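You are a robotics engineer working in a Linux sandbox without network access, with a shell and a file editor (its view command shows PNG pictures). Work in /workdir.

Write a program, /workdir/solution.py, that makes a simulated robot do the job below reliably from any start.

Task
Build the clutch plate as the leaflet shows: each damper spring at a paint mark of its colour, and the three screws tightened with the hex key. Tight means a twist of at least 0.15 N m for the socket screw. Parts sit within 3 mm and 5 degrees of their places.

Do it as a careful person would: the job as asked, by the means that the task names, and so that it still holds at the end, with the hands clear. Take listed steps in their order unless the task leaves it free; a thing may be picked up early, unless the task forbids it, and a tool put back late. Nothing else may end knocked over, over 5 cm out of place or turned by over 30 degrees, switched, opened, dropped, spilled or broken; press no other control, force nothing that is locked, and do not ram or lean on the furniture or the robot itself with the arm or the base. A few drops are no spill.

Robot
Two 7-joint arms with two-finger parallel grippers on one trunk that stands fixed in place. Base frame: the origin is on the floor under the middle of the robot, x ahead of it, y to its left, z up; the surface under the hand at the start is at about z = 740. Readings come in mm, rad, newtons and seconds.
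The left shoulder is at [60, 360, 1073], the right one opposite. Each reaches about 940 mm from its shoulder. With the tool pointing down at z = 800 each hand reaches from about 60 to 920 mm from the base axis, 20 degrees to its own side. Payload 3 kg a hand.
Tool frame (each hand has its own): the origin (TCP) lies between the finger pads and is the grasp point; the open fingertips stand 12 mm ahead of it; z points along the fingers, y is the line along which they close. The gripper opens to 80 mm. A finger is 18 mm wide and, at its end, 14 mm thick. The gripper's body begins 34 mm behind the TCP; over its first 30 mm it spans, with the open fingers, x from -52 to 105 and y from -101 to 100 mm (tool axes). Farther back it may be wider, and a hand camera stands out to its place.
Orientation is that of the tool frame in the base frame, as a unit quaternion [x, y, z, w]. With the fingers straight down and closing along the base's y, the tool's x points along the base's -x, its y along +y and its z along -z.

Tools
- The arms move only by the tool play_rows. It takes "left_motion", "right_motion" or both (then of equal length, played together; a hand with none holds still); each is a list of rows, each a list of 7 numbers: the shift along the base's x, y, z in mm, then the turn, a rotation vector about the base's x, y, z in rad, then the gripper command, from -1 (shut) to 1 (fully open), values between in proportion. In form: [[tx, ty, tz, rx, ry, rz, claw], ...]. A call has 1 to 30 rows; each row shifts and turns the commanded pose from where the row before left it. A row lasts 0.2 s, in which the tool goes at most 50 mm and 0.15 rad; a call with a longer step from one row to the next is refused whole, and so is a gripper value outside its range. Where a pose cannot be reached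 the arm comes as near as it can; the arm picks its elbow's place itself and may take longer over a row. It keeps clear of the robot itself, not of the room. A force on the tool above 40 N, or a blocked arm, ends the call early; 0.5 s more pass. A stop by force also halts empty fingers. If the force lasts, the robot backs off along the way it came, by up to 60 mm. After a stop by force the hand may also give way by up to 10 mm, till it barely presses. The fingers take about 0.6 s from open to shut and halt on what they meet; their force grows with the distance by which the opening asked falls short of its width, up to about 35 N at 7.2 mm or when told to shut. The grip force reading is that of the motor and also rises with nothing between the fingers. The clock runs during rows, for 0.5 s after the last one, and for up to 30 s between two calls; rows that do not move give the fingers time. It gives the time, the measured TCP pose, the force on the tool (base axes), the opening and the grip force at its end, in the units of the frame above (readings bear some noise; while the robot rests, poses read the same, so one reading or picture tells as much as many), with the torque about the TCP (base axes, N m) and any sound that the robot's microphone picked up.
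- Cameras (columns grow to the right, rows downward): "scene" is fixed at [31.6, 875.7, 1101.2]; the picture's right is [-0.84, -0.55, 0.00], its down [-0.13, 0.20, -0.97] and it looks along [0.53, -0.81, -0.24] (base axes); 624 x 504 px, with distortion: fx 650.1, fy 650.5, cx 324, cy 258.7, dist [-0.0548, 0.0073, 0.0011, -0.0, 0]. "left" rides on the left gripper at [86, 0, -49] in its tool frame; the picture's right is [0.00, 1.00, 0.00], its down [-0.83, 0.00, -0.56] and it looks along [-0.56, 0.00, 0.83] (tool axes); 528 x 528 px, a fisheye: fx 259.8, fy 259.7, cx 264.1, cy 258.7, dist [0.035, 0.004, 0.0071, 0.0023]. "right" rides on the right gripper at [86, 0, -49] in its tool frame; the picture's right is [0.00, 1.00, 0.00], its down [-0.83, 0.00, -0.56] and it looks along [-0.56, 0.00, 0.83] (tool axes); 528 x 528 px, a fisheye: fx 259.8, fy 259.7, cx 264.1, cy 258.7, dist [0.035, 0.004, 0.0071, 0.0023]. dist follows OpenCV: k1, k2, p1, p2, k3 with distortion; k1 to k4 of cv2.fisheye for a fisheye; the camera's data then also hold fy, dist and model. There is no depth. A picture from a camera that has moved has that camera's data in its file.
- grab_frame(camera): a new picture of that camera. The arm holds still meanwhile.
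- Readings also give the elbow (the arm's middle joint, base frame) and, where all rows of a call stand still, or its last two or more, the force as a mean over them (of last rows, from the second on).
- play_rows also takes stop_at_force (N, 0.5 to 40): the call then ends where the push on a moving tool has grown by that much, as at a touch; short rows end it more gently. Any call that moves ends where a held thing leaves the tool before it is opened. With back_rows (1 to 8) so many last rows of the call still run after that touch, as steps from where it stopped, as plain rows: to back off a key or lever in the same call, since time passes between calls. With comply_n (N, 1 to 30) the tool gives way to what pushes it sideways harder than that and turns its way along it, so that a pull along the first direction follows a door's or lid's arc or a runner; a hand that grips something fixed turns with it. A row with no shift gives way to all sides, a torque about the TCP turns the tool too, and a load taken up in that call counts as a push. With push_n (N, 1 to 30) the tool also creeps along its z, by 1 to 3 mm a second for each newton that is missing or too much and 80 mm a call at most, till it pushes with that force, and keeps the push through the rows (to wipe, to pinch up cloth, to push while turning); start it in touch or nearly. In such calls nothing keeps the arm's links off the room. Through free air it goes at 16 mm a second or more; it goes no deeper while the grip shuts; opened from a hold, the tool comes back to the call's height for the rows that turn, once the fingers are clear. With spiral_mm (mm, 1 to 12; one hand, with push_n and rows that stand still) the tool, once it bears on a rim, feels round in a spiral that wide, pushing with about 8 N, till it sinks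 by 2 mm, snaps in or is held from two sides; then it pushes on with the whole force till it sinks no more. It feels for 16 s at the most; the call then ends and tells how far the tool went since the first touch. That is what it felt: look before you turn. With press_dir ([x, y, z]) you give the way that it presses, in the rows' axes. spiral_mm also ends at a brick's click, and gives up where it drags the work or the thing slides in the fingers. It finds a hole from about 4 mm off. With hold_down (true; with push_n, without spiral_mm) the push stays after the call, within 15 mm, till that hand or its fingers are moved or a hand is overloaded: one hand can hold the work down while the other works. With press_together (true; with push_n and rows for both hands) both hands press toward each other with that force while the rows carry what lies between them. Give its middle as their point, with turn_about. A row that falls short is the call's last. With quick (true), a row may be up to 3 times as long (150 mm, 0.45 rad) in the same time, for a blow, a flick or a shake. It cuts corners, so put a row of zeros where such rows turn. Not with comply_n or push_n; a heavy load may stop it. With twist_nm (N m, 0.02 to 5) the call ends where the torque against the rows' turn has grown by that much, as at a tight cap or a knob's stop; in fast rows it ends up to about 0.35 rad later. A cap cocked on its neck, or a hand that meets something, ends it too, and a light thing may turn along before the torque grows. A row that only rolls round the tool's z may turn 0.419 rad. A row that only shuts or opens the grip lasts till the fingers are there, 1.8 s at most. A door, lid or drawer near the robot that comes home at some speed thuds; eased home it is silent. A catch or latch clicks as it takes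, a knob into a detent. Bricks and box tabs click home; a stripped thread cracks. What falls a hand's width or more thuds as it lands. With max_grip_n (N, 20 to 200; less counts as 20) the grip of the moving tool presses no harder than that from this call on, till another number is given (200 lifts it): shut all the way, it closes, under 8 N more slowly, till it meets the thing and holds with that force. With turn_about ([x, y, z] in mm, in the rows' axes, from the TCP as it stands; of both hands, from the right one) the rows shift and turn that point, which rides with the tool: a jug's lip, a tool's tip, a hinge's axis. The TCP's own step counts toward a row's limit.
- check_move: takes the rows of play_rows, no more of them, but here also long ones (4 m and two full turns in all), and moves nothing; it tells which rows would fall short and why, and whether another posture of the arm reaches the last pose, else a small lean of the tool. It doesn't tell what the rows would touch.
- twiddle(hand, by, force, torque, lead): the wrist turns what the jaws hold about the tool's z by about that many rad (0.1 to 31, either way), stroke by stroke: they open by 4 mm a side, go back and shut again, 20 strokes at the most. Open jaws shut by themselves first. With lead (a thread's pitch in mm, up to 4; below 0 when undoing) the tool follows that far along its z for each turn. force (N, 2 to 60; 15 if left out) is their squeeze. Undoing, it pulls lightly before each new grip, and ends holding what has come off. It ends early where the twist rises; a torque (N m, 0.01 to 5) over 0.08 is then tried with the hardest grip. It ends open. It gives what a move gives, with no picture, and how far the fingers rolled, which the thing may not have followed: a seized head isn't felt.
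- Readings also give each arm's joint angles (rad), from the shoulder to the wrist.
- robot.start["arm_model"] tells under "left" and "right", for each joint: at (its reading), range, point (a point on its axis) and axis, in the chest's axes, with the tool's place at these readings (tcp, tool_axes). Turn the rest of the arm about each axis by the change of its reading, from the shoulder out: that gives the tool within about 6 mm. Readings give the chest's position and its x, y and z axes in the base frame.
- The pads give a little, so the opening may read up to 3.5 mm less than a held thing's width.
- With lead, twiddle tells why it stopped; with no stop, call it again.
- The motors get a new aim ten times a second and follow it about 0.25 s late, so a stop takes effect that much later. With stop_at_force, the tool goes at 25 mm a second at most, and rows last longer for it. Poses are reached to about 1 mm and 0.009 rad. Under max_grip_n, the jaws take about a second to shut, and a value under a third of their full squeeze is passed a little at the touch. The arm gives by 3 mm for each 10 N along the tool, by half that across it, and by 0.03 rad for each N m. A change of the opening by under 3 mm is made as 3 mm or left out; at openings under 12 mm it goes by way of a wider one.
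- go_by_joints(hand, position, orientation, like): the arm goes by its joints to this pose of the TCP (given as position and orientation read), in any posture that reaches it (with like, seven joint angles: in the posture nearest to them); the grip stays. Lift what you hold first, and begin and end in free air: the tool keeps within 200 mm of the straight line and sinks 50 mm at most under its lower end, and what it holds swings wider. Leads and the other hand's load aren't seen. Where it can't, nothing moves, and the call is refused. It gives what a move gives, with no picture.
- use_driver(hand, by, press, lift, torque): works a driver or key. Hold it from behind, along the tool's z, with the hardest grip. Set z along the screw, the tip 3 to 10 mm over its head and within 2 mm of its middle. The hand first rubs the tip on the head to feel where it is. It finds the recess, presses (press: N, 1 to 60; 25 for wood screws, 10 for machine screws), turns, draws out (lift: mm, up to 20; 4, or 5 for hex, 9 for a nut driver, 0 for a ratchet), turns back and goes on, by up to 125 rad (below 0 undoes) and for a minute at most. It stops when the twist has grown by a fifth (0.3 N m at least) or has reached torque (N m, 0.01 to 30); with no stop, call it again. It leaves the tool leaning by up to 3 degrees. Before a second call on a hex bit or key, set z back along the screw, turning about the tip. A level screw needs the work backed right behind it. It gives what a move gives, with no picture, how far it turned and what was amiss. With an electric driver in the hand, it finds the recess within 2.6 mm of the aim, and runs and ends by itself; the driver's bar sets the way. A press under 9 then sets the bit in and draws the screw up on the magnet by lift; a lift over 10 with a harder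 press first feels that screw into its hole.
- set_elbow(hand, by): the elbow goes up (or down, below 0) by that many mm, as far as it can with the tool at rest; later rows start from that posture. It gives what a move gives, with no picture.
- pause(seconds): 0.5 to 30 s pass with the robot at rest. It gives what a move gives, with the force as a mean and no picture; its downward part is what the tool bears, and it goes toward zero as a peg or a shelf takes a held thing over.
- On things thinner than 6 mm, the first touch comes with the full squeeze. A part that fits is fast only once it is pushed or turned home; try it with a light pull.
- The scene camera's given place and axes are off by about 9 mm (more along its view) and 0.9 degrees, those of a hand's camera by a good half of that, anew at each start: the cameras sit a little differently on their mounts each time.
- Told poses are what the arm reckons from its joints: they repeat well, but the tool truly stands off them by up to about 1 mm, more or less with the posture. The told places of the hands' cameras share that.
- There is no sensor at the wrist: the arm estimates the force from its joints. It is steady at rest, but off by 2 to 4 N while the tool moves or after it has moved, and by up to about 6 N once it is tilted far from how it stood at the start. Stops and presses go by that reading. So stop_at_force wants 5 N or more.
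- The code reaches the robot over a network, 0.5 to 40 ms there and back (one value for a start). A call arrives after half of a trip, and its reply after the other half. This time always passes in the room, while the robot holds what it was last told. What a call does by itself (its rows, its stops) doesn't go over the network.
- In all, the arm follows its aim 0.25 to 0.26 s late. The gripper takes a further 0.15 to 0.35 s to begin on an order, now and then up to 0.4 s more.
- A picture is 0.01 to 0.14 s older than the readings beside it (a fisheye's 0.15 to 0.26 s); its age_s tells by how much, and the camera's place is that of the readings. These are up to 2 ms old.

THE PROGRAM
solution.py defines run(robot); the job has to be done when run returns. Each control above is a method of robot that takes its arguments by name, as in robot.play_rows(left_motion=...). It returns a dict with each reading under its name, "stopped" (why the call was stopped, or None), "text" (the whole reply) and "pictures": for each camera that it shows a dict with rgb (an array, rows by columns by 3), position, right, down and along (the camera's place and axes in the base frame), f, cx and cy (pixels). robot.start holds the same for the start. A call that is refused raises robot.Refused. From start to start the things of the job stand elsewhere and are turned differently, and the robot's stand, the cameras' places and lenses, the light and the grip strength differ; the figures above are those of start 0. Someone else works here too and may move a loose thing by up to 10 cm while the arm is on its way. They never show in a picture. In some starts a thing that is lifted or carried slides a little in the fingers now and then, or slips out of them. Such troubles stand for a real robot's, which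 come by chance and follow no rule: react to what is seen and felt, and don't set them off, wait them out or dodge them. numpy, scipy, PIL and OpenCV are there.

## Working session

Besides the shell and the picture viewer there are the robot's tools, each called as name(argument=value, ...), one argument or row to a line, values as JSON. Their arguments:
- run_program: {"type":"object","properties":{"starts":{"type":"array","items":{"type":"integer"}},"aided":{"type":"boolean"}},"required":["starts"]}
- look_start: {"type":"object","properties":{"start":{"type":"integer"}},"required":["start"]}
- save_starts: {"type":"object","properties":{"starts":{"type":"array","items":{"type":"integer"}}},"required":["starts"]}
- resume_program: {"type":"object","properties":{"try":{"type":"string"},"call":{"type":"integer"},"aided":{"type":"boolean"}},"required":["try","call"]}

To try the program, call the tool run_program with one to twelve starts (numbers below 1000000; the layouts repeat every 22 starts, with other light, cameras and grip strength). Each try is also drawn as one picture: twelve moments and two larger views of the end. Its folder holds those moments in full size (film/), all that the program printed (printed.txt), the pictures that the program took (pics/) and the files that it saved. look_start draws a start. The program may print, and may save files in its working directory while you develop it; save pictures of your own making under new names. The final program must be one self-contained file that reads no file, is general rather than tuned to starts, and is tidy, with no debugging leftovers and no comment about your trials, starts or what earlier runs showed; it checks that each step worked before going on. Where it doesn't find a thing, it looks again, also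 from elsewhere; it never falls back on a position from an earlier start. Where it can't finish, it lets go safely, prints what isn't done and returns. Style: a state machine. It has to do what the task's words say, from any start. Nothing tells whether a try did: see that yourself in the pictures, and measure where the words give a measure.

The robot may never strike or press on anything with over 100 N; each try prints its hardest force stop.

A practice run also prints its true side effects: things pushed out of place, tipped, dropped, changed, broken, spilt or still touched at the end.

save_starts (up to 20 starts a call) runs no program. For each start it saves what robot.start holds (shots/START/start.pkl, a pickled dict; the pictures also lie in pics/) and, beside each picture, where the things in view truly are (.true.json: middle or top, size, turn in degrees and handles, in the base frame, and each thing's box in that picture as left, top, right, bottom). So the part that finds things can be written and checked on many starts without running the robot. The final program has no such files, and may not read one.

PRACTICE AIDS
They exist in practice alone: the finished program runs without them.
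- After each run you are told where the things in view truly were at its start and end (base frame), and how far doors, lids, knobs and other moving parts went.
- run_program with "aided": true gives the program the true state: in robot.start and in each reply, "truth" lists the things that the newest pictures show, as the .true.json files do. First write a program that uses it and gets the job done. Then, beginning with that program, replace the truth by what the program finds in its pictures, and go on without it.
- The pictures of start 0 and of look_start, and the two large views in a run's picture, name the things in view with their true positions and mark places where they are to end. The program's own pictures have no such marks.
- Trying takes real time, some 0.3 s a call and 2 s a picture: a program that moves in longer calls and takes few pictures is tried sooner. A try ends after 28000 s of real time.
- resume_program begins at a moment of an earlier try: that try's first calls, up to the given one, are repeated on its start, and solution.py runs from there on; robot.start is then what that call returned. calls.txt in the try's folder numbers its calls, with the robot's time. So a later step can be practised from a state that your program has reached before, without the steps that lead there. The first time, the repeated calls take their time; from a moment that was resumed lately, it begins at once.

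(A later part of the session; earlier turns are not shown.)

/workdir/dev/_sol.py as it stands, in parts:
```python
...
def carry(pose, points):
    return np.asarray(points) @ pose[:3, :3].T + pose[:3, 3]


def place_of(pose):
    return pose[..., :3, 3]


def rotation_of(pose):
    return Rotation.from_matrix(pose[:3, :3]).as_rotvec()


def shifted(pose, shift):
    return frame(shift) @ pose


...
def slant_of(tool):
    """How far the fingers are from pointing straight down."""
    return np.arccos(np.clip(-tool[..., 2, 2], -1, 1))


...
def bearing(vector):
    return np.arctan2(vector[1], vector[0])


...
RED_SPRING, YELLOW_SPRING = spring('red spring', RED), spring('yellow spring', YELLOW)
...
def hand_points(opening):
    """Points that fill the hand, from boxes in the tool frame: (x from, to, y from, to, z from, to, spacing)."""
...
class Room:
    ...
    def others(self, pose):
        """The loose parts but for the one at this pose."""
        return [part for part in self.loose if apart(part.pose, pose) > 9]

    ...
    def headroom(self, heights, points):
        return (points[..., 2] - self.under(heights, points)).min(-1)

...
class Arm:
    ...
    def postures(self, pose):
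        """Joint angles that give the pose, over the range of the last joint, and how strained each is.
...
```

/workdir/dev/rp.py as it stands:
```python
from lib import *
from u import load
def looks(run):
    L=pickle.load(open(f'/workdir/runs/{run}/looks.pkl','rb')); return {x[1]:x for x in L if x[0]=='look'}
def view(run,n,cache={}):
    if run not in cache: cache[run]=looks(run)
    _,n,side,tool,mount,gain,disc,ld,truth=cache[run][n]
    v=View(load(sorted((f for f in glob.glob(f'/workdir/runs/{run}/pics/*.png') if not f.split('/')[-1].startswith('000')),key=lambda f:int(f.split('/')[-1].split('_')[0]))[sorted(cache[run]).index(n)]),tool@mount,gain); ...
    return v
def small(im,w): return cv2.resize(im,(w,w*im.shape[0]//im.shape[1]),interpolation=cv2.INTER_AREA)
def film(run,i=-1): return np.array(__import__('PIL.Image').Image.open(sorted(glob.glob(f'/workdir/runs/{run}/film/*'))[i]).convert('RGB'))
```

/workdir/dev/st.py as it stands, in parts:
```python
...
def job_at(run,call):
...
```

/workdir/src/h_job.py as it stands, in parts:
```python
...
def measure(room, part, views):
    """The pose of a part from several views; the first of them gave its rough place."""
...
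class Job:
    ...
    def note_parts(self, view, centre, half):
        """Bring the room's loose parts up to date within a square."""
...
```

```bash
cd /workdir && sed -n 330,623p src/h_job.py; cat dev/z_debug.py
```

```text
        arm, (kind, held, hold) = self.arm, self.arm.load
        if abs(arm.width - hold.width) > hold.give:
            raise Trouble(f'the {kind.name} is no longer rightly in the jaws')
        pose = arm.pose @ held
        if kind is KEY:
            with suppress(Missed):
                pose = arm.pose @ measure_key(view, arm.pose, held)
        elif kind is SCREW and hold.give < 3:
            slide, swing = np.r_[2 * pose[2, :3], 0, 0, 0], (0, 0, 0.6, 0, 10, 0)
            seen, share = fit([view], SCREW.shape, pose, [slide, swing], (10, 6, 3, 2))
            if share > 0.55 and (turn_between(seen, pose) > 0.12 or abs(seen[2, 3] - pose[2, 3]) > 1):
                pose = seen
        arm.load = arm.load._replace(pose=inverse(arm.pose) @ pose)

    # ---- putting a part in

    def place(self):
        arm, kind = self.arm, self.arm.load.kind
        load = righted(arm.load) if kind is KEY else arm.load
        release = self.release(load)
        if release is NO_CHOICE:
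            raise Trouble(f'the {kind.name} cannot be put in as it is held')
        if release.part is None:
            self.set_down(release.pose)
            return self.find
        self.step = release.part
        arm.travel(shifted(release.pose, kind.entry * Z))
        view = arm.look()
        self.check_load(view)
        pose = shifted(release.pose @ load.pose @ inverse(arm.load.pose), self.drift(view))
        height = kind.entry
        for offset in SEARCH:
            arm.glide(shifted(pose, offset + height * Z))
            left = arm.feel(shifted(pose, offset - 0.5 * Z))
            if left < kind.leeway:
                break
            height = left + 6
            arm.lift(6)
        else:
            raise Trouble(f'the {kind.name} does not go in')
        self.let_go(6)
        return self.run_down if kind is SCREW else self.check

    def drift(self, view):
        """How far the disc lies from its known place, as the arm sees it in its present posture."""
        disc, share = fit([view], MARKS, self.arm.disc, [1, 1, 0, 0, 0, 0], (3, 2))
        return (place_of(disc) - place_of(self.arm.disc)) * (share > 0.25)

    def let_go(self, play):
        arm = self.arm
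        self.room.loose.insert(0, Part(arm.load.kind, arm.pose @ arm.load.pose))
        arm.grip(arm.width + play)
        arm.load = None
        arm.lift(30)

    def set_down(self, pose):
        """Put the load down on a free place."""
        arm = self.arm
        self.setbacks += 0.5
        arm.travel(shifted(pose, 12 * Z))
        self.check_load(arm.look())
        arm.feel(shifted(pose, -7 * Z), 6, 2)
        self.let_go(12)

    def pat(self, top, opening):
        """Press lightly with the fingertips on what stands at a point. Returns how much higher than that it is."""
        arm = self.arm
        poses = np.array([hand_pose(top, yaw, pitch) @ frame((9 * np.sign(pitch), 0, -12))
                          for yaw in round_the_clock(12) for pitch in (0, 0.2, -0.2, 0.4, -0.4)])
        options = [Choice(turn_between(poses, arm.goal) + 2 * (slant_of(poses) > 0.1), poses)]
        pose = arm.choose(options, hand_points(opening), self.room.maps()).pose
        if pose is None:
            raise Missed(f'the {arm.side} hand cannot reach the seat')
        arm.grip(opening)
        arm.travel(shifted(pose, 12 * Z))
        excess = arm.feel(shifted(pose, -6 * Z), 10) - 6
        arm.lift(25)
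        return excess

    def check(self):
        """Feel that the part lies flat on its seat, and see that it is there and rightly turned."""
        arm, (kind, seat, _) = self.arm, self.step
        seat = arm.disc @ seat
        self.doubts += 1
        excess = self.pat(place_of(seat) + kind.pat[1] * Z, kind.pat[0]) if kind.pat else 0
        view = arm.look_at(place_of(seat), 130, bearing(-arm.goal[:3, 0]))
        shape, slack = STEEL_ON_STEEL.get(kind.name, kind.shape), kind.tolerance / 3
        pose, share = fit([view], shape, seat, slack * np.array([1, 1, 1, 0, 0, 2]), (round(6 * slack), 6, 3, 2))
        miss = length((carry(pose, shape.hull) - carry(seat, shape.hull))[:, :2]).max()
        if abs(excess) > 1.7 or share < 0.15 or miss > kind.tolerance:
            raise Trouble(f'the {kind.name} does not sit rightly')
        return self.tick_off(seat)

    def tick_off(self, pose):
        self.room.loose = self.room.others(pose)
        self.room.built.append(Part(self.step.kind, pose))
        self.todo = [step for step in self.todo if step is not self.step]
        return self.next_step

    # ---- the screws

    def run_down(self):
        """Start the screw with the fingers and run it down till it stands a little short of the cover."""
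        angles = {side: self.finger_stroke(arm, self.step.pose)[1] for side, arm in self.arms.items()}
        arm = self.use(self.arm.side if angles[self.arm.side] > 2.5 else max(angles, key=angles.get))
        screw = self.gauge_screw(arm.disc @ self.step.pose)
        turns = (carry(screw, HEAD_TOP)[2] - SEATED_HEAD - LEFT_FOR_KEY) / LEAD
        if turns < 0.7:
            self.untightened.append(inverse(arm.disc) @ screw)
            return self.tick_off(screw)
        self.setbacks += 1
        start, stroke = self.finger_stroke(arm, inverse(arm.disc) @ screw)
        if stroke < 1 or self.setbacks >= PATIENCE:
            raise Trouble('the screw cannot be run down')
        count = int(np.ceil(2 * np.pi * turns / stroke))
        angle = 2 * np.pi * turns / count
        arm.travel(shifted(start, 20 * Z))
        arm.feel(start, 9, 5)
        for index in range(count):
            if index:
                arm.turn(-angle, place_of(screw), step=0.4)
            arm.grip(0)
            turned_well = abs(arm.width - 12.2) < 2 and arm.turn(angle, place_of(screw), LEAD, 0.4)
            arm.grip(20)
            if not turned_well:
                raise Trouble('the screw does not turn in the fingers')
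        arm.lift(20)
        return self.run_down

    def finger_stroke(self, arm, screw):
        return arm.stroke(hand_pose(place_of(arm.disc @ screw) + 15 * Z), self.room.heights(4))

    def gauge_screw(self, screw):
        """Feel how high a screw stands in its post, and see just where."""
        arm = self.arm
        self.lost_at = place_of(screw)
        excess = self.pat(place_of(screw) + 6 * Z, 0) - 4
        arm.grip(20)
        pose, share = fit([arm.look()], SCREW_HEAD, shifted(screw, excess * Z), SIDEWAYS, (3, 2))
        if share < 0.45 or apart(pose, screw) > 2.5 or not -9 < excess < 2:
            raise Trouble('the screw does not stand in its post')
        self.lost_at = None
        return pose

    def gauge_key(self):
        """Feel on the disc's facing how deep the key sits in the jaws, and see there where its tip is."""
        arm = self.arm
        if self.setbacks >= PATIENCE:
            raise Trouble('the screw does not get tight')
        wanted = self.plan_stroke() if self.untightened else arm.goal
        places = carry(arm.disc, FACING_RADIUS * heading(round_the_clock(18)) + (FACING_LEVEL - DISC_LEVEL) * Z)
        poses = np.array([key_on(place, arm.load, yaw) for place in places for yaw in round_the_clock(18)])
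        options = [Choice(apart(poses, wanted) / 40 + turn_between(poses, wanted), poses)]
        touch = arm.choose(options, hand_points(24), self.room.maps(margins=[4])).pose
        if touch is None:
            raise Missed('the key does not reach the disc')
        arm.travel(shifted(touch, 22 * Z))
        arm.failures.append(touch)
        arm.glide(shifted(touch, 9 * Z))
        held = arm.load.pose @ frame((10 - arm.feel(shifted(touch, -10 * Z), 5, 2)) * Z)
        held[2, 3] = np.clip(held[2, 3], -2, 10)
        arm.lift(8)
        arm.load = arm.load._replace(pose=measure_key(arm.look(), arm.pose, held))
        arm.failures.pop()
        return self.aim_key if self.untightened else self.place

    def plan_stroke(self):
        """The hand's pose at the beginning of the widest stroke on the next screw."""
        arm = self.arm
        self.socket = carry(arm.disc @ self.untightened[0], HEAD_TOP)
        start, self.stroke = arm.stroke(key_on(self.socket, arm.load), self.room.heights(4))
        return start

    def aim_key(self):
        """See the screw from right above it, and set the key on it; after misses a little off the middle."""
        arm, start = self.arm, self.plan_stroke()
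        arm.travel(shifted(start, 30 * Z))
        screw, share = fit([arm.look()], SCREW_HEAD, arm.disc @ self.untightened[0], SIDEWAYS, (4, 3, 2))
        if share < 0.35:
            raise Missed('the screw does not show')
        self.socket = carry(screw, HEAD_TOP) + SEARCH[self.misses // 2 % 7]
        pose = key_on(self.socket, arm.load, bearing((start @ arm.load.pose)[:3, 0]))
        arm.glide(shifted(pose, 3 * Z))
        arm.feel(shifted(pose, -7.5 * Z), 5, 1.5)
        return self.drive

    def drive(self):
        """One stroke of the key. Lightly pressed, it drops into the hexagon as it begins to turn."""
        arm, width, left, tight = self.arm, self.arm.width, self.stroke, False
        while self.depth() < 4 and left > max(0.4, self.stroke - 3) and not tight:
            tight = self.wind(min(left, 1.25), push_n=3, press_dir=[0, 0, -1])
            left -= 1.25
            if self.depth() < 4 and not tight:
                arm.feel(shifted(arm.goal, (self.depth() - 6) * Z), 5, 1.5)
        inside = tight or 2.8 < self.depth() < 7
        tight = tight or (inside and self.wind(left))
        sunk = np.clip(self.depth() - SOCKET_DEPTH * inside, -1, 1.5)
        self.untightened[0][2, 3] -= min(sunk, self.socket[2] - SEATED_HEAD)
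        arm.turn(-0.12 - max(arm.width - width, 0) / 16, self.socket)
        if inside:
            self.right_key()
        arm.lift(30, 6)
        self.misses = 0 if inside else self.misses + 1
        self.setbacks += 0.3 if inside else 0.5
        if tight:
            self.untightened.pop(0)
            self.setbacks = 0
        return self.gauge_key

    def right_key(self):
        """Undo the key's swing in the jaws by turning the hand round the handle while the socket holds the tip."""
        arm, load = self.arm, righted(self.arm.load)
        if turn_between(load.pose, arm.load.pose) > 0.04:
            arm.slide(arm.goal @ arm.load.pose @ inverse(load.pose))
            arm.load = load

    def depth(self):
        """How far the key's tip lies under the top of the screw."""
        return self.socket[2] - carry(self.arm.pose @ self.arm.load.pose, -KEY_LENGTH * Z)[2]

    def wind(self, angle, **options):
        """Turn the key in the screw. Tells whether it has come tight, so that the handle pries the jaws apart."""
        arm, axis, pried = self.arm, self.socket, self.arm.width + 0.6
        while angle > 0.1 and arm.width < pried:
            start = arm.pose
            if arm.turn(angle, axis, LEAD, 0.1, twist_nm=TWIST, **options):
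                break
            angle -= rotation_of(start @ inverse(arm.pose))[2] % (2 * np.pi) + 0.25
            if arm.width < pried:
                arm.turn(0.25, axis, step=0.05)
        return arm.width >= pried

    # ---- trouble and the end

    def recover(self):
        """Free the hand, put down what it may still hold, and take up the step again."""
        arm = self.arm
        if any(other.disc is None for other in self.arms.values()):
            return self.calibrate if self.room else self.give_up
        arm.wait(1)
        if arm.load and arm.width < 3:
            self.lost_at = np.r_[place_of(arm.pose)[:2], BOARD_LEVEL]
            arm.load = None
        arm.raise_elbow()
        arm.slide(shifted(arm.goal, 30 * Z), 10)
        if arm.load and arm.load.kind is KEY:
            return self.gauge_key
        if arm.load:
            self.put_away()
        return self.find

    def give_up(self):
        """Say what is not done, and let go of the load where it does no harm."""
        arm = self.arm
        undone = [step.kind.name for step in self.todo or leaflet([RED_SPRING, YELLOW_SPRING] * 3)]
        print('Not in place:', ', '.join(undone) + '.', 'Screws put in but not tightened:', len(self.untightened))
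        for attempt in (self.put_away, self.lower):
            if arm and arm.load:
                with suppress(Trouble, self.robot.Refused):
                    attempt()
        return self.finish

    def put_away(self):
        """Return the key to its stand, or lay another load on a free place."""
        arm, load = self.arm, self.arm.load
        arm.load = load._replace(hold=load.hold._replace(width=arm.width))
        if load.kind is KEY:
            self.place()
        elif (pose := self.put_down(arm.load, beds(load.kind)).pose) is not None:
            self.set_down(pose)
        else:
            raise Trouble(f'there is no free place for the {load.kind.name}')

    def lower(self):
        """Let go of the load on whatever lies under it."""
        arm = self.arm
        arm.feel(shifted(arm.goal, (TABLE_LEVEL - arm.goal[2, 3]) * Z), 6, 20)
        self.let_go(12)

    def finish(self):
        if self.arm:
            with suppress(Trouble, self.robot.Refused):
                self.arm.park()


def run(robot):
    job = Job(robot)
    state = job.find_disc
    while state:
        try:
            state = state()
        except (Trouble, robot.Refused):
            job.setbacks += 1
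            state = job.recover if job.setbacks < PATIENCE else job.give_up


# ======== dev only
import pickle, time, traceback, os
np.set_printoptions(precision=1, suppress=True, linewidth=250)
_D = dict(t=0.0, calls=0, looks=[], log=None, job=None, truth=None, n=0)
def _log(*a):
    if _D['log'] is None: _D['log'] = open('log.txt', 'a')
    print(f"{_D['calls']:4d} {_D['t']:6.1f}", *a, file=_D['log'], flush=True)
def _name(shape):
    for k, v in globals().items():
        if v is shape and k.isupper(): return k
        if isinstance(v, Kind) and v.shape is shape: return v.name
    return 'shape'
class _Robot:
    def __init__(s, r): s.r = r; s.start = r.start; s.Refused = r.Refused
    def __getattr__(s, n):
        f = getattr(s.r, n)
        def g(**k):
            _D['calls'] += 1
            try: r = f(**k)
            except s.Refused as e: _log('REFUSED', n, e); raise
            _D['t'] = r.get('clock', _D['t']); _D['reply'] = r if 'clock' in r else _D.get('reply')
            if 'truth' in r and n == 'grab_frame': _D['truth'] = r['truth']
            extra = [l for l in r['text'].split('\n') if not l.startswith(('left_', 'right_', 'chest', 'clock', 'stopped', 'left joints', 'right joints', 'stops so far')) and n != 'grab_frame']
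            if r.get('stopped') or extra: _log('   !', n, str(r.get('stopped'))[:90], str(extra)[:300])
            return r
        return g
_fit = fit
def fit(views, shape, pose, play, *a, **k):
    p, q = _fit(views, shape, pose, play, *a, **k); d = inverse(pose) @ p
    if a and a[0] == (6, 3): return p, q
    _log('   fit', _name(shape), [getattr(v, 'n', -1) for v in views], f'q={q:.2f}', place_of(p), 'd', place_of(p) - place_of(pose), 'deg', np.degrees(rotation_of(d)))
    _D['looks'].append(('fit', _name(shape), [getattr(v, 'n', -1) for v in views], pose, p, q))
    return p, q
_spot = spot
def spot(view, shape, *a, **k):
    r = _spot(view, shape, *a, **k); _log('   spot', _name(shape), [(round(float(s), 2), place_of(p)[:2].round().tolist()) for s, p in r[:6]]); return r
_dark = dark_spots
def dark_spots(view, *a):
    r = _dark(view, *a); _log('   dark', [(round(float(s), 2), place_of(p)[:2].round().tolist()) for s, p in r[:7]]); return r
_mi = Missed.__init__
def _missed(s, *a): _mi(s, *a); _log('  MISSED', *a)
Missed.__init__ = _missed
def _wrap(cls, name, after):
    f = getattr(cls, name)
    def g(self, *a, **k):
        r = f(self, *a, **k); after(self, r, *a, **k); return r
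    g.__name__ = name; setattr(cls, name, g)
def _looked(arm, v):
    v.n = _D['calls']; _D['looks'].append(('look', v.n, arm.side, arm.pose, arm.mount, arm.gain, arm.disc, arm.load and (arm.load.kind.name, arm.load.pose), _D['truth']))
    tr = ''
    if arm.load and _D['truth']:
        T = [t for t in _D['truth'] if t['name'].split()[-1] == arm.load.kind.name.split()[-1]]
        if T:
            t = min(T, key=lambda t: length(t['centre'] - place_of(arm.pose))); tr = f"truth-load {t['centre'] - place_of(arm.pose @ arm.load.pose)} y{t['yaw']} t{t['tilt']}"
    _log('  look', arm.side, place_of(arm.pose), 'w', arm.width, tr)
_wrap(Arm, 'look', _looked)
_wrap(Arm, 'travel', lambda a, r, p, *x, **k: _log('  travel', a.side, place_of(p), 'yaw', round(np.degrees(bearing(-p[:3, 0]))), 'tilt', round(np.degrees(np.arccos(-p[2, 2] * 0.999999))), a.joints))
_wrap(Arm, 'feel', lambda a, r, p, *x, **k: _log('  feel', place_of(p), 'off', place_of(a.pose) - place_of(p), 'F', _D['reply'][a.side + '_ft_force'], 'w', a.width))
_wrap(Arm, 'grip', lambda a, r, w: _log('  grip', a.side, round(w, 1), '->', a.width))
_wrap(Arm, 'turn', lambda a, r, ang, *x, **k: _log('  turn', round(ang, 2), 'off', place_of(a.pose) - place_of(a.goal), 'z', a.pose[2, 3], 'F', _D['reply'][a.side + '_ft_force'], 'M', _D['reply'][a.side + '_moment'], 'w', a.width, 'q7', round(a.joints[6], 2), r))
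_wrap(Job, 'pat', lambda j, r, *a: _log('  pat', round(r, 1)))
_wrap(Job, 'wind', lambda j, r, *a, **k: _log('  wind', r, 'depth %.1f' % j.depth(), 'stroke %.1f' % j.stroke))
def _screws():
    return [(t['centre'], t['yaw'], t['tilt']) for t in (_D['truth'] or []) if t['name'] in ('socket screw', 'long hex key') and t['centre'][2] > 785]
_mk = measure_key
def measure_key(view, tool, held):
    r = _mk(view, tool, held); T = [t for t in (_D['truth'] or []) if t['name'] == 'long hex key']
    _log('  key', 'tip in tool', carry(r, -KEY_LENGTH * Z), 'handle', place_of(r), 'err', T and carry(inverse(tool @ r), T[0]['centre']), _screws()); return r
_wrap(Job, 'aim_key', lambda j, r: _log('  touch depth %.1f' % j.depth(), 'tip off', carry(j.arm.pose @ j.arm.load.pose, -KEY_LENGTH * Z) - j.socket, 'socket', j.socket, _screws()))
_wrap(Job, 'take_aim', lambda j, r, p: _log('  aim', p.kind.name, place_of(p.pose), 'axis', np.degrees([bearing(p.pose[:3, 0]), np.arcsin(p.pose[2, 0] * .99999)]), 'cost %.1f' % r.cost, 'hold', ([h is r.hold for h in p.kind.holds] + [True]).index(True), round(r.hold.cost, 1), 'slant', round(np.degrees(slant_of(r.pose))), 'truth', [(t['centre'], t['tilt']) for t in (_D['truth'] or []) if t['name'].split()[-1] == p.kind.name.split()[-1] and length(t['centre'] - place_of(p.pose)) < 25]))
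def _dump():
    j = _D['job']
    pickle.dump(_D['looks'], open('looks.pkl', 'wb'))
def _state(j):
    P = lambda L: [(p.kind.name, p.pose, p.hold and tuple(p.hold)) for p in L]
    return dict(room=j.room and (j.room.disc, P(j.room.built), P(j.room.loose)), todo=P(j.todo), step=[s is j.step for s in j.todo], parked=set(j.parked), side=j.arm and j.arm.side,
                arms={s: (a.mount, a.gain, a.disc, a.opening, a.goal, a.load and P([a.load])) for s, a in j.arms.items()},
                extra={k: __import__("copy").copy(v) for k, v in vars(j).items() if k not in ('robot', 'room', 'todo', 'parked', 'arm', 'arms', 'target', 'views', 'step') and not callable(v)})
def _restore(j, d):
    K = {v.name: v for v in globals().values() if isinstance(v, Kind)}; P = lambda L: [Part(K[n], p, w and Hold(*w)) for n, p, w in L]
    j.room = Room(d['room'][0]); j.room.built, j.room.loose = P(d['room'][1]), P(d['room'][2]); j.todo = P(d['todo']); j.parked = d['parked']; j.arm = j.arms[d['side']]
    vars(j).update(d['extra']); j.step = next((s for s, f in zip(j.todo, d['step']) if f), None)
    for s, a in j.arms.items():
        a.mount, a.gain, a.disc, a.opening, a.goal, l = d['arms'][s]; a.load = l and P(l)[0]; a.room = j.room
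def run(robot):
    t0 = time.time(); states = {}; trouble_count = []
    robot = _Robot(robot)
    if RESUME:
        d = pickle.load(open(f'/workdir/runs/{RESUME[0]}/states.pkl', 'rb')); now = robot.start; robot.start = d['start']
        job = Job(robot); _restore(job, d[RESUME[1]]); state = getattr(job, d[RESUME[1]]['state']); _D['calls'] = RESUME[1]
        for a in job.arms.values(): a.note(now if 'clock' in now else d[RESUME[1]]['reply'])
    else:
        job = Job(robot); state = job.find_disc
    states['start'] = {k: v for k, v in robot.start.items()}
    _D['job'] = job
    try:
        while state:
            state = HOOK(job, state)
            if not state: break
            _log('STATE', state.__name__, job.todo[0].kind.name if job.todo else '', len(job.todo))
            states[_D['calls']] = dict(_state(job), state=state.__name__, reply={k: v for k, v in (_D.get('reply') or {}).items() if k != 'pictures'})
            try: state = state()
            except (Trouble, robot.Refused) as trouble:
                _log('TROUBLE', trouble); trouble_count.append(f"{_D['calls']}:{str(trouble)[:50]}"); job.setbacks += 1; state = job.recover if job.setbacks < PATIENCE else job.give_up
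            _dump(); pickle.dump(states, open('states.pkl', 'wb'))
    except Exception:
        _log(traceback.format_exc()); print('CRASH', traceback.format_exc()[-300:])
    _dump(); print(f"t={_D['t']:.0f} real={time.time() - t0:.0f}", trouble_count[:6])
RESUME = None
def HOOK(job, state): return state
```

```bash
cd /workdir && cat dev/lv.py; cat dev/st.py; ls runs/024_start157; cat runs/024_start157/printed.txt | head -40; grep -n "TROUBLE\|MISSED\|STATE" runs/024_start157/log.txt | tail -70
```

```text
import sys,re
run,a,b=sys.argv[1],int(sys.argv[2]),int(sys.argv[3]); skip=sys.argv[4].split(',') if len(sys.argv)>4 else []
import glob
run=glob.glob(f'/workdir/runs/{run}*')[0] if '_' in run else None
L=[l for l in open(run+'/log.txt').read().split('\n') if re.match(r' *\d+ +[\d.]+ ',l) and a<=int(l[:5])<=b]
out=[]
for i,l in enumerate(L):
    if any(s in l for s in skip) or re.search(r'(spot .*|dark) \[\]',l) or 'force on the tool changed' in l: continue
    m=re.search(r'fit (.*?) (\[.*?\])',l)
    if m and i+1<len(L) and m.group(0) in L[i+1]: continue
    n=l[:5].strip(); l=re.sub(r' +',' ',l[12:]).strip().replace('[ ','[').replace(' ]',']').replace('. ',' ').replace('.]',']').replace('-0 ','0 ').replace('-0]','0]')
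    l=re.sub(r'(travel .* tilt \d+) \[.*',r'\1',l).replace('; the commanded pose is now the','').replace(' []','')
    if l.startswith('look') and 'truth' not in l: continue
    out.append(n+' '+l[:170])
print('\n'.join(out))
from rp import *
def job_at(run,call):
    d=pickle.load(open(f'/workdir/runs/{run}/states.pkl','rb'))
    class R: start=d['start']; Refused=KeyError
    j=Job(R); s=d[max(k for k in d if k!='start' and k<=call)]
    K={v.name:v for v in list(globals().values()) if isinstance(v,Kind)}; P=lambda L:[Part(K[n],p,w and Hold(*w)) for n,p,w in L]
    j.room=Room(s['room'][0]); j.room.built,j.room.loose=P(s['room'][1]),P(s['room'][2]); j.todo=P(s['todo']); j.parked=s['parked']; j.arm=j.arms[s['side']]
    vars(j).update(s['extra'])
    for k,a in j.arms.items():
        a.mount,a.gain,a.disc,a.opening,a.goal,l=s['arms'][k]; a.load=l and P(l)[0]; a.room=j.room; a.note(s['reply'])
    return j
def crop(v,point,half,size=400,parts=()):
    c=v.project(np.array(point,float)); im=np.clip(v.lens['rgb'],0,255).astype(np.uint8); k=size/(2*half)
    M=np.array([[k,0,size/2-k*c[0]],[0,k,size/2-k*c[1]]]); o=cv2.warpAffine(im,M,(size,size),flags=cv2.INTER_CUBIC)
    for shape,pose in parts:
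        pts,_=shape.outline(carry(inverse(pose),v.eye))
        for p in v.project(carry(pose,pts)): cv2.circle(o,tuple((k*(p-c)+size/2).round().astype(int)),1,(0,255,0),-1)
    return o
def show(ims,cols=3,name='a'):
    ims=list(ims); ims+=[0*ims[0]]*(-len(ims)%cols)
    __import__('PIL.Image').Image.fromarray(np.vstack([np.hstack(ims[i:i+cols]) for i in range(0,len(ims),cols)])).save(f'/workdir/v/{name}.png')
calls.txt
film
film.png
log.txt
looks.pkl
pics
printed.txt
solution.py
states.pkl
Not in place: yellow spring, friction washer, preload ring, cover, screw, screw, screw, hex key. Screws put in but not tightened: 0
t=772 real=1712 ['281:no yellow spring is within reach', '319:no yellow spring is within reach', '353:no yellow spring is within reach', '390:no yellow spring is within reach', '428:no yellow spring is within reach', '462:no yellow spring is within reach']
306: 236  278.3 STATE check yellow spring 9
315: 244  286.4 STATE next_step yellow spring 8
316: 244  286.4 STATE find yellow spring 8
330: 253  297.6   MISSED the yellow spring cannot be grasped there
332: 254  301.4   MISSED the right camera cannot be brought there
352: 273  324.0   MISSED the yellow spring is not where it was seen
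364: 281  336.1   MISSED the yellow spring is not where it was seen
365: 281  336.1 TROUBLE no yellow spring is within reach
366: 281  336.1 STATE recover yellow spring 8
367: 283  338.8 STATE find yellow spring 8
381: 292  349.8   MISSED the yellow spring cannot be grasped there
383: 293  353.5   MISSED the right camera cannot be brought there
403: 312  375.4   MISSED the yellow spring is not where it was seen
417: 319  385.0   MISSED the yellow spring is not where it was seen
418: 319  385.0 TROUBLE no yellow spring is within reach
419: 319  385.0 STATE recover yellow spring 8
420: 321  387.8 STATE find yellow spring 8
421: 321  387.8   MISSED the right camera cannot be brought there
436: 331  402.9   MISSED the yellow spring cannot be grasped there
455: 349  423.9   MISSED the yellow spring is not where it was seen
463: 353  430.6 TROUBLE no yellow spring is within reach
464: 353  430.6 STATE recover yellow spring 8
465: 355  433.8 STATE find yellow spring 8
466: 355  433.8   MISSED the right camera cannot be brought there
481: 365  448.6   MISSED the yellow spring cannot be grasped there
500: 383  469.9   MISSED the yellow spring is not where it was seen
514: 390  479.5   MISSED the yellow spring is not where it was seen
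515: 390  479.5 TROUBLE no yellow spring is within reach
516: 390  479.5 STATE recover yellow spring 8
517: 392  482.4 STATE find yellow spring 8
518: 392  482.4   MISSED the right camera cannot be brought there
534: 403  500.2   MISSED the yellow spring cannot be grasped there
553: 421  521.8   MISSED the yellow spring is not where it was seen
567: 428  530.8   MISSED the yellow spring is not where it was seen
568: 428  530.8 TROUBLE no yellow spring is within reach
569: 428  530.8 STATE recover yellow spring 8
570: 430  533.7 STATE find yellow spring 8
571: 430  533.7   MISSED the right camera cannot be brought there
586: 440  549.1   MISSED the yellow spring cannot be grasped there
605: 458  570.3   MISSED the yellow spring is not where it was seen
613: 462  576.6 TROUBLE no yellow spring is within reach
614: 462  576.6 STATE recover yellow spring 8
615: 464  580.0 STATE find yellow spring 8
616: 464  580.0   MISSED the right camera cannot be brought there
631: 474  594.7   MISSED the yellow spring cannot be grasped there
650: 492  615.9   MISSED the yellow spring is not where it was seen
658: 496  621.7 TROUBLE no yellow spring is within reach
659: 496  621.7 STATE recover yellow spring 8
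660: 498  625.0 STATE find yellow spring 8
661: 498  625.0   MISSED the right camera cannot be brought there
676: 508  639.2   MISSED the yellow spring cannot be grasped there
695: 526  660.3   MISSED the yellow spring is not where it was seen
709: 533  669.6   MISSED the yellow spring is not where it was seen
710: 533  669.6 TROUBLE no yellow spring is within reach
711: 533  669.6 STATE recover yellow spring 8
712: 535  672.4 STATE find yellow spring 8
713: 535  672.4   MISSED the right camera cannot be brought there
728: 545  687.5   MISSED the yellow spring cannot be grasped there
747: 563  708.5   MISSED the yellow spring is not where it was seen
761: 570  717.7   MISSED the yellow spring is not where it was seen
762: 570  717.7 TROUBLE no yellow spring is within reach
763: 570  717.7 STATE recover yellow spring 8
764: 572  720.5 STATE find yellow spring 8
765: 572  720.5   MISSED the right camera cannot be brought there
780: 582  734.3   MISSED the yellow spring cannot be grasped there
799: 600  755.3   MISSED the yellow spring is not where it was seen
813: 607  764.9   MISSED the yellow spring is not where it was seen
814: 607  764.9 TROUBLE no yellow spring is within reach
815: 607  764.9 STATE give_up yellow spring 8
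816: 607  764.9 STATE finish yellow spring 8
```

```bash
cd /workdir && python dev/lv.py 024_start157 225 282; cat dev/rp.py
```

```text
225 grip left 0 -> 35.1
228 look left [370.4 269.3 806.8] w 35.1 truth-load [0.7 -0.3 0.2] y-90.0 t0
228 STATE place yellow spring 9
230 travel left [451.6 44.3 822.8] yaw 30 tilt 0
232 look left [451.5 44.5 822.7] w 35.1 truth-load [0.6 -0.4 0.3] y-60.0 t0
232 fit MARKS [232] q=0.52 [496.8 70.5 778.3] d [0.2 0.3 0] deg [0 0 0]
234 feel [451.8 44.6 804.3] off [-0.3 -0.2 0.2] F [-1.0, -0.1, 1.2] w 35.1
235 grip left 41.1 -> 40.9
236 STATE check yellow spring 9
237 grip left 0 -> 0.0
238 travel left [451.5 44.2 818] yaw 30 tilt 0
239 feel [451.5 44.2 800] off [0.3 0.2 5.6] F [-2.8, -1.1, 1.9] w 0.0
240 pat -0.4
242 travel left [514.4 46.9 862.8] yaw 0 tilt 0
244 fit yellow spring [244] q=0.87 [451.1 45.3 788.4] d [-0.5 1.1 4.1] deg [0 0 -0.1]
244 STATE next_step yellow spring 8
244 STATE find yellow spring 8
245 travel left [370.7 514.5 848.8] yaw 0 tilt 0
247 spot yellow spring [(0.78, [312.0, 512.0])]
248 travel left [379 472.9 798.8] yaw 30 tilt 0
251 travel left [382 555.3 798.8] yaw -30 tilt 0
253 fit yellow spring [247, 250, 253] q=0.60 [311.7 510.9 750] d [0.3 0.2 0] deg [0 0 0]
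253 fit yellow spring [253] q=0.64 [311.5 510.5 750.1] d [-0.2 -0.4 0.1] deg [0 0 0]
253 MISSED the yellow spring cannot be grasped there
254 travel left [400 470 1250] yaw 0 tilt 0
254 MISSED the right camera cannot be brought there
255 travel right [400 -360 1370] yaw 0 tilt 0
256 travel left [475.4 383.2 1000.8] yaw 0 tilt 0
258 spot yellow spring [(0.76, [315.0, 506.0])]
259 travel left [568.5 496.7 988.8] yaw 60 tilt 0
262 travel left [405.4 493.2 988.8] yaw 0 tilt 0
264 spot yellow spring [(0.77, [311.0, 510.0])]
265 travel left [500 87.2 1028.8] yaw 30 tilt 0
267 spot yellow spring [(0.78, [451.0, 44.0]), (0.76, [541.0, 44.0])]
268 travel left [405.4 223.2 1000.8] yaw 0 tilt 0
270 spot yellow spring [(0.63, [469.0, 20.0]), (0.57, [567.0, 26.0])]
271 travel left [586.5 35.5 902.5] yaw -21 tilt 0
273 spot yellow spring [(0.77, [539.0, 46.0])]
273 MISSED the yellow spring is not where it was seen
274 travel left [400 470 1250] yaw 0 tilt 0
275 travel right [452.7 -135.1 1005] yaw 0 tilt 0
277 spot yellow spring [(0.68, [461.0, 58.0]), (0.65, [557.0, 60.0])]
277 spot friction washer [(0.73, [425.0, -274.0])]
277 spot preload ring [(0.93, [423.0, -196.0])]
277 spot cover [(0.83, [557.0, -188.0])]
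278 travel right [400 -360 1370] yaw 0 tilt 0
279 travel left [499.3 58.3 902.5] yaw 25 tilt 0
281 spot yellow spring [(0.78, [449.0, 41.0])]
281 MISSED the yellow spring is not where it was seen
281 TROUBLE no yellow spring is within reach
281 STATE recover yellow spring 8
from lib import *
from u import load
def looks(run):
    L=pickle.load(open(f'/workdir/runs/{run}/looks.pkl','rb')); return {x[1]:x for x in L if x[0]=='look'}
def view(run,n,cache={}):
    if run not in cache: cache[run]=looks(run)
    _,n,side,tool,mount,gain,disc,ld,truth=cache[run][n]
    v=View(load(sorted((f for f in glob.glob(f'/workdir/runs/{run}/pics/*.png') if not f.split('/')[-1].startswith('000')),key=lambda f:int(f.split('/')[-1].split('_')[0]))[sorted(cache[run]).index(n)]),tool@mount,gain); v.tool,v.disc,v.load,v.truth,v.side=tool,disc,ld,truth,side
    return v
def small(im,w): return cv2.resize(im,(w,w*im.shape[0]//im.shape[1]),interpolation=cv2.INTER_AREA)
def film(run,i=-1): return np.array(__import__('PIL.Image').Image.open(sorted(glob.glob(f'/workdir/runs/{run}/film/*'))[i]).convert('RGB'))
```

View /workdir/runs/024_start157/film.png

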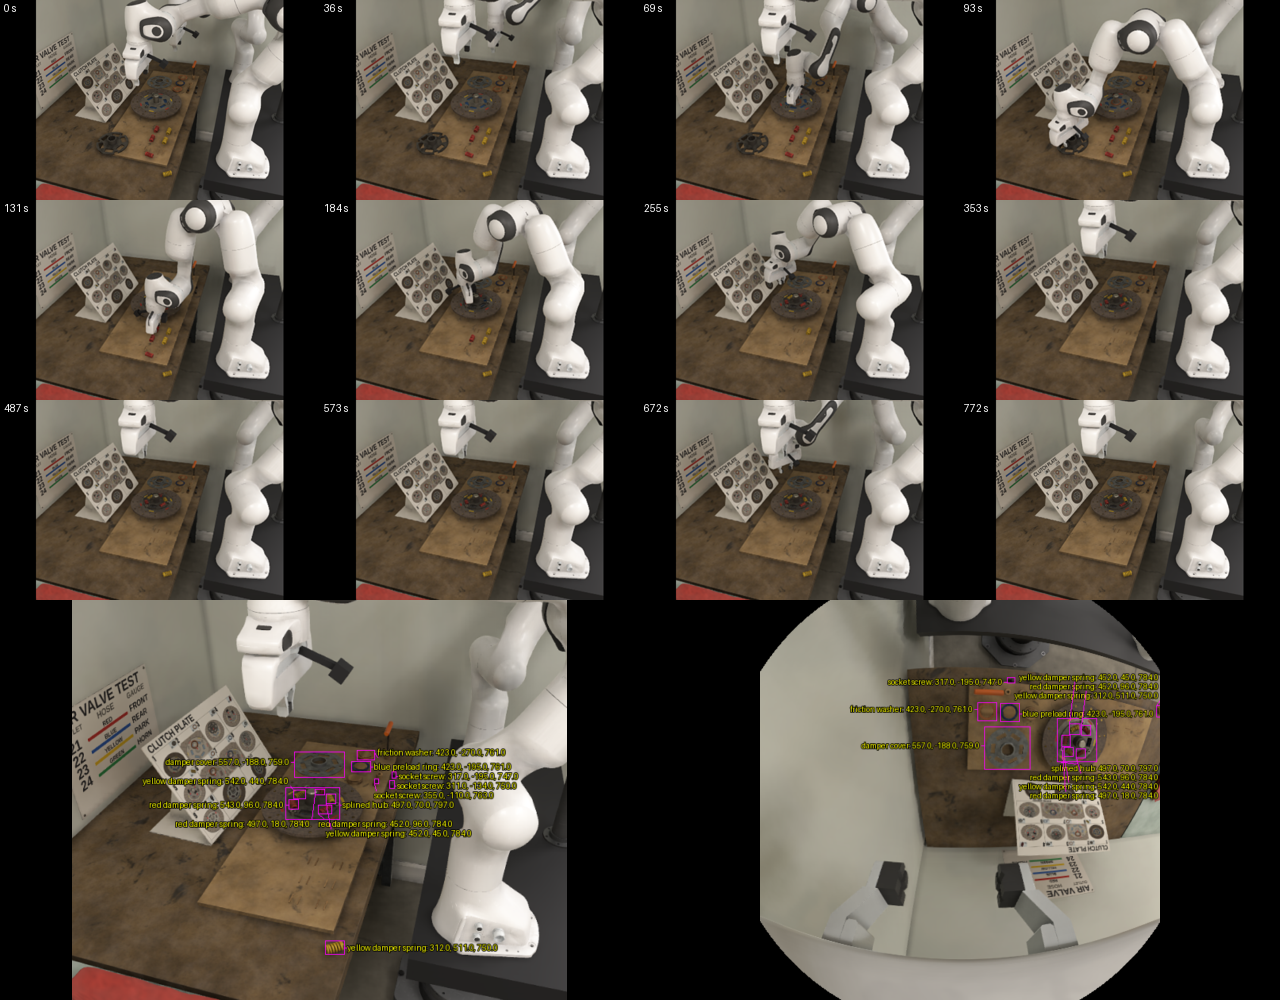

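```bash
cd /workdir/dev && cat lib.py; cat > t70.py <<'EOF'
from st import *
j=job_at('024_start157',244)
vs=[view('024_start157',n) for n in (247,250,253)]
j.note_parts(vs[0],np.array([312,511,740.3]),50)
p=[p for p in j.room.loose if p.kind is YELLOW_SPRING][0]
p=measure(j.room,p,vs)
print(place_of(p.pose),np.degrees(rotation_of(p.pose)))
print([t for t in vs[0].truth if 'yellow' in t['name']])
arm=j.arm
maps=j.room.maps(j.room.others(p.pose))
for h in p.kind.holds[:1]+p.kind.holds[14:16]:
    for a in p.kind.alike:
        pose=p.pose@a@h.pose
        print(h.cost, round(np.degrees(bearing(-pose[:3,0]))), round(np.degrees(slant_of(pose))), [arm.postures(shifted(pose,l*Z))[1].min().round(2) for l in (0,45,90,140)], j.room.headroom(maps[-1][0],carry(pose,hand_points(h.opening))).round(1))
EOF
OMP_NUM_THREADS=1 python t70.py
```

```text
import sys,pickle,glob,json,time
src=''.join(open(f).read() for f in sorted(glob.glob('/workdir/src/[a-z]_*.py')))
if open('/workdir/dev/_sol.py').read()!=src: open('/workdir/dev/_sol.py','w').write(src)
from _sol import *
import _sol as S
from u import save,tile,label,gam,up
np.set_printoptions(precision=2,suppress=True,linewidth=200)
def rec(path):
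    r=pickle.load(open(f'/workdir/runs/{path}.pkl','rb')); h=list(r['pictures'])[0]; s=r['state']
    return r['pictures'][h],(frame(s[h+'_position'],Rotation.from_quat(s[h+'_orientation']).as_rotvec()) if h!='scene' else None),r
def overlay(view,sets,centre=None,half=100,f=3,g=0.7):
    if centre is None: x0=y0=0; im=view.rgb
    else:
        u,v=np.round(view.project(np.array(centre,float))).astype(int); x0,y0=u-half,v-half
        im=np.pad(view.rgb,((300,300),(300,300),(0,0)))[y0+300:y0+300+2*half,x0+300:x0+300+2*half]
    im=gam(up(np.clip(im,0,255).astype(np.uint8),f),g)
    for pts,col in zip(sets,[(0,255,0),(255,0,255),(0,255,255),(255,255,255)]*9):
        for q in (view.project(pts)-[x0,y0]+0.5)*f-0.5:
            x,y=np.round(q).astype(int)
            if 0<=x<im.shape[1]-1 and 0<=y<im.shape[0]-1: im[y:y+2,x:x+2]=col
    return im
def outl(view,shape,pose): return carry(pose,shape.outline(carry(inverse(pose),view.eye))[0])
[311.58 510.88 750.  ] [ 0.    0.   34.28]
[{'name': 'yellow damper spring', 'centre': [312.0, 511.0, 750.0], 'size': [36.0, 20.0, 20.0], 'yaw': 34.0, 'tilt': 141, 'foot_top_z': [736.0, 764.0]}, {'name': 'yellow damper spring', 'centre': [542.0, 44.0, 784.0], 'size': [36.0, 20.0, 20.0], 'yaw': -120.0, 'tilt': 0, 'foot_top_z': [774.0, 794.0]}, {'name': 'yellow damper spring', 'centre': [452.0, 45.0, 784.0], 'size': [36.0, 20.0, 20.0], 'yaw': -60.0, 'tilt': 0, 'foot_top_z': [774.0, 794.0]}]
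0.0 124 0 [np.float64(1.78), np.float64(inf), np.float64(inf), np.float64(inf)] 12.7
0.0 -56 0 [np.float64(1.78), np.float64(inf), np.float64(inf), np.float64(inf)] 12.7
0.0 124 7 [np.float64(2.38), np.float64(inf), np.float64(inf), np.float64(inf)] 11.6
0.0 -56 7 [np.float64(2.18), np.float64(inf), np.float64(inf), np.float64(inf)] 11.6
0.0 124 7 [np.float64(inf), np.float64(inf), np.float64(inf), np.float64(inf)] 11.6
0.0 -56 7 [np.float64(2.4), np.float64(inf), np.float64(inf), np.float64(inf)] 11.6
0.0 124 14 [np.float64(2.51), np.float64(3.35), np.float64(inf), np.float64(inf)] 10.5
0.0 -56 14 [np.float64(2.21), np.float64(2.26), np.float64(inf), np.float64(inf)] 10.5
0.0 124 14 [np.float64(inf), np.float64(inf), np.float64(inf), np.float64(inf)] 10.5
0.0 -56 14 [np.float64(2.48), np.float64(2.44), np.float64(inf), np.float64(inf)] 10.5
5.0 34 0 [np.float64(1.74), np.float64(inf), np.float64(inf), np.float64(inf)] 6.7
5.0 -146 0 [np.float64(1.73), np.float64(inf), np.float64(inf), np.float64(inf)] 6.7
5.0 34 7 [np.float64(2.54), np.float64(3.01), np.float64(inf), np.float64(inf)] 3.2
5.0 -146 7 [np.float64(2.29), np.float64(inf), np.float64(inf), np.float64(inf)] 3.2
5.0 34 7 [np.float64(2.31), np.float64(3.05), np.float64(inf), np.float64(inf)] 3.2
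5.0 -146 7 [np.float64(3.27), np.float64(inf), np.float64(inf), np.float64(inf)] 3.2
5.0 34 14 [np.float64(2.67), np.float64(2.29), np.float64(inf), np.float64(inf)] -0.1
5.0 -146 14 [np.float64(2.3), np.float64(2.11), np.float64(inf), np.float64(inf)] -0.1
5.0 34 14 [np.float64(2.32), np.float64(2.13), np.float64(inf), np.float64(inf)] -0.1
5.0 -146 14 [np.float64(2.68), np.float64(inf), np.float64(inf), np.float64(inf)] -0.1
6.0 34 0 [np.float64(2.2), np.float64(inf), np.float64(inf), np.float64(inf)] 6.7
6.0 -146 0 [np.float64(1.5), np.float64(inf), np.float64(inf), np.float64(inf)] 6.7
6.0 34 7 [np.float64(1.85), np.float64(inf), np.float64(inf), np.float64(inf)] 3.2
6.0 -146 7 [np.float64(2.13), np.float64(2.18), np.float64(inf), np.float64(inf)] 3.2
6.0 34 7 [np.float64(2.48), np.float64(inf), np.float64(inf), np.float64(inf)] 3.2
6.0 -146 7 [np.float64(inf), np.float64(inf), np.float64(inf), np.float64(inf)] 3.2
6.0 34 14 [np.float64(2.79), np.float64(2.59), np.float64(inf), np.float64(inf)] -0.1
6.0 -146 14 [np.float64(2.2), np.float64(1.91), np.float64(inf), np.float64(inf)] -0.1
6.0 34 14 [np.float64(2.42), np.float64(2.32), np.float64(inf), np.float64(inf)] -0.1
6.0 -146 14 [np.float64(2.69), np.float64(inf), np.float64(inf), np.float64(inf)] -0.1
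```

```bash
cd /workdir; ls shots | tr '\n' ' '; cat dev/t65.py; ls runs | tr '\n' ' '
```

```text
0 1 10 11 12 13 14 15 16 17 18 19 2 20 21 22 23 3 4 5 6 7 8 9 # offline walk through the whole job on the true start places
from st import *
import json,time,sys,lib
from multiprocessing import Pool
KIND={'splined hub':HUB,'damper cover':COVER,'friction washer':WASHER,'blue preload ring':BLUE_RING,'red damper spring':RED_SPRING,'yellow damper spring':YELLOW_SPRING,'socket screw':SCREW}
CS=[((0,5,17),(547,70)),((1,13),(447,-80)),((2,),(747,-30)),((3,4,7,12),(497,70)),((6,),(697,-80)),((8,15),(497,20)),((9,10),(497,-80)),((11,18),(597,20)),((14,20,21),(547,-30)),((16,19),(547,20))]
def truth(s):
    T={}
    for f in glob.glob(f'/workdir/shots/{s}/pics/*.true.json'):
        d=json.load(open(f)); d=d if isinstance(d,list) else d.get('things',d)
        for t in d: T[(t['name'],tuple(t['centre']))]=t
    return list(T.values())
def travel(a,p):
    if apart(p,a.goal)>=2 or turn_between(p,a.goal)>=.05:
        st,en,f,l=a.route(p); a.up=max(getattr(a,'up',0),en[2,3]-p[2,3] if a.load else 0)
    a.goal=a.pose=p; q,k=a.postures(p)
    if k.min()<np.inf: a.joints=q[k.argmin()]
def slide(a,p,*x,**k): a.goal=a.pose=p; return True
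Arm.travel=travel; Arm.slide=slide; Arm.look=lambda a:None; Arm.play=lambda a,*x,**k:True
def one(s):
    j=job_at('020_start80',135); T=truth(s)
    c=[C for L,C in CS if s%22 in L][0]; disc=frame((c[0]+.3,c[1],778.3))
    j.room=Room(disc); j.untightened=[]
    for a in j.arms.values(): a.room=j.room; a.disc=disc; a.load=None; a.failures=[]; a.width=30; a.opening=30; a.goal=hand_pose(PARKS[a.side]); q,k=a.postures(a.goal); a.joints=q[k.argmin()]
    for t in T:
        k=KIND.get(t['name']); p=np.array(t['centre']); y=np.radians(t['yaw'])
        if k is None: continue
        if k is SCREW: pose=frame(p+.3*Z)@attitude(y,np.radians(90-t['tilt']))
        elif isinstance(k.shape,Rod): pose=frame(p+.3*Z,y*Z)
        else: pose=frame((*p[:2],t['foot_top_z'][0]+.3+k.rest),y*Z)
        j.room.loose.append(Part(k,pose))
    j.todo=leaflet([RED_SPRING,YELLOW_SPRING]*3); out=f'{s} {place_of(disc)[:2].round()}'; t0=time.time()
    while j.todo[0].kind is not KEY and out.count('>')<6:
        kind=j.todo[0].kind; what=''
        try:
            for side in sorted(j.arms,key=lambda x:x!=kind.side):
                a=j.use(side); parts=[p for p in j.room.loose if p.kind is kind]
                g=min(map(j.grasp,parts),key=cost_of,default=NO_CHOICE)
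                if g is not NO_CHOICE: break
            else: raise Trouble(f'NO GRASP {[place_of(p.pose).round().tolist() for p in parts]}')
            what='look'; a.look_at(place_of(g.part.pose),150,bearing(-g.pose[:3,0]))
            if kind is SCREW: [a.look_at(place_of(g.part.pose),100,0,.6,.5,x) for x in(.7,-.7)]
            what='pick'; a.opening=g.hold.opening; a.travel(shifted(g.pose,32*Z)); j.room.loose=j.room.others(g.part.pose)
            a.load=Part(kind,inverse(g.hold.pose),g.hold); a.width=g.hold.width; a.opening=0; a.up=0
            r=j.release(a.load); what='place'; a.travel(shifted(r.pose,kind.entry*Z)); a.load=None
            out+=f" {kind.name[0]}{'' if side==kind.side else '*'}{g.cost:.0f}"
            if r.part is None: p=r.pose@inverse(g.hold.pose); j.room.loose.append(j.room.seated(Part(kind,shifted(p,-3*Z))) if p[2,3]>780 else Part(kind,resting(kind,place_of(p),attitude(bearing(p[:3,0]),.27),BOARD_LEVEL))); out+='>'; continue
            j.step=r.part; seat=disc@r.part.pose; what='pat'
            if kind.pat: j.pat(place_of(seat)+kind.pat[1]*Z,kind.pat[0]); a.look_at(place_of(seat),130,bearing(-a.goal[:3,0]))
            else:
                angles={x:j.finger_stroke(b,j.step.pose)[1] for x,b in j.arms.items()}; a=j.use(side if angles[side]>2.5 else max(angles,key=angles.get)); out+=f'({a.side[0]}{angles[a.side]:.1f})'
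                j.pat(place_of(seat)+6*Z,0); a.travel(shifted(j.finger_stroke(a,j.step.pose)[0],20*Z)); seat=shifted(seat,-6*Z)
            j.tick_off(seat)
        except Trouble as e:
            out+=f' !!{kind.name} {what} {e} {place_of(g.pose) if g.pose is not None else 0} {np.degrees([bearing(-g.pose[:3,0]),slant_of(g.pose)]).round() if g.pose is not None else 0}'; pickle.dump((a.goal,a.joints,g.pose),open('/tmp/fail.pkl','wb')); j.todo.pop(0); a.load=None
        if len(out)>600: break
    return out+f' t{time.time()-t0:.0f}'
if __name__=='__main__':
  with Pool(2) as p:
    for r in p.imap(one,[int(x) for x in sys.argv[1:]] or range(22)): print(r,flush=True)
003_start1 004_start0 005_start0 006_start0 007_start0 008_start0 009_start0 010_start0 011_start1 011_start10 011_start11 011_start13 011_start14 011_start19 011_start2 011_start5 011_start6 011_start7 011_start8 011_start9 012_start0 012_start1 012_start14 012_start16 012_start19 012_start2 012_start21 012_start7 013_start0 014_start0 014_start11 014_start13 014_start14 014_start2 014_start4 014_start5 014_start7 015_start23 015_start25 015_start26 015_start27 015_start28 015_start29 015_start30 015_start33 015_start36 015_start39 015_start40 015_start41 016_start45 016_start47 016_start49 016_start52 016_start58 016_start63 017_start66 017_start67 017_start68 017_start72 017_start74 017_start79 017_start80 017_start85 018_start74 019_start74 020_start66 020_start67 020_start68 020_start72 020_start79 020_start80 021_start102 021_start104 021_start107 021_start109 021_start88 021_start89 021_start90 021_start91 021_start94 021_start96 021_start97 021_start99 022_start110 022_start111 022_start112 022_start113 022_start114 022_start116 022_start118 022_start119 022_start121 022_start123 022_start124 022_start126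 023_start132 023_start133 023_start134 023_start135 023_start138 023_start140 023_start141 023_start146 024_start154 024_start155 024_start156 024_start157 024_start160 024_start162 024_start163 024_start165 024_start167 024_start168 024_start170 024_start174 
```

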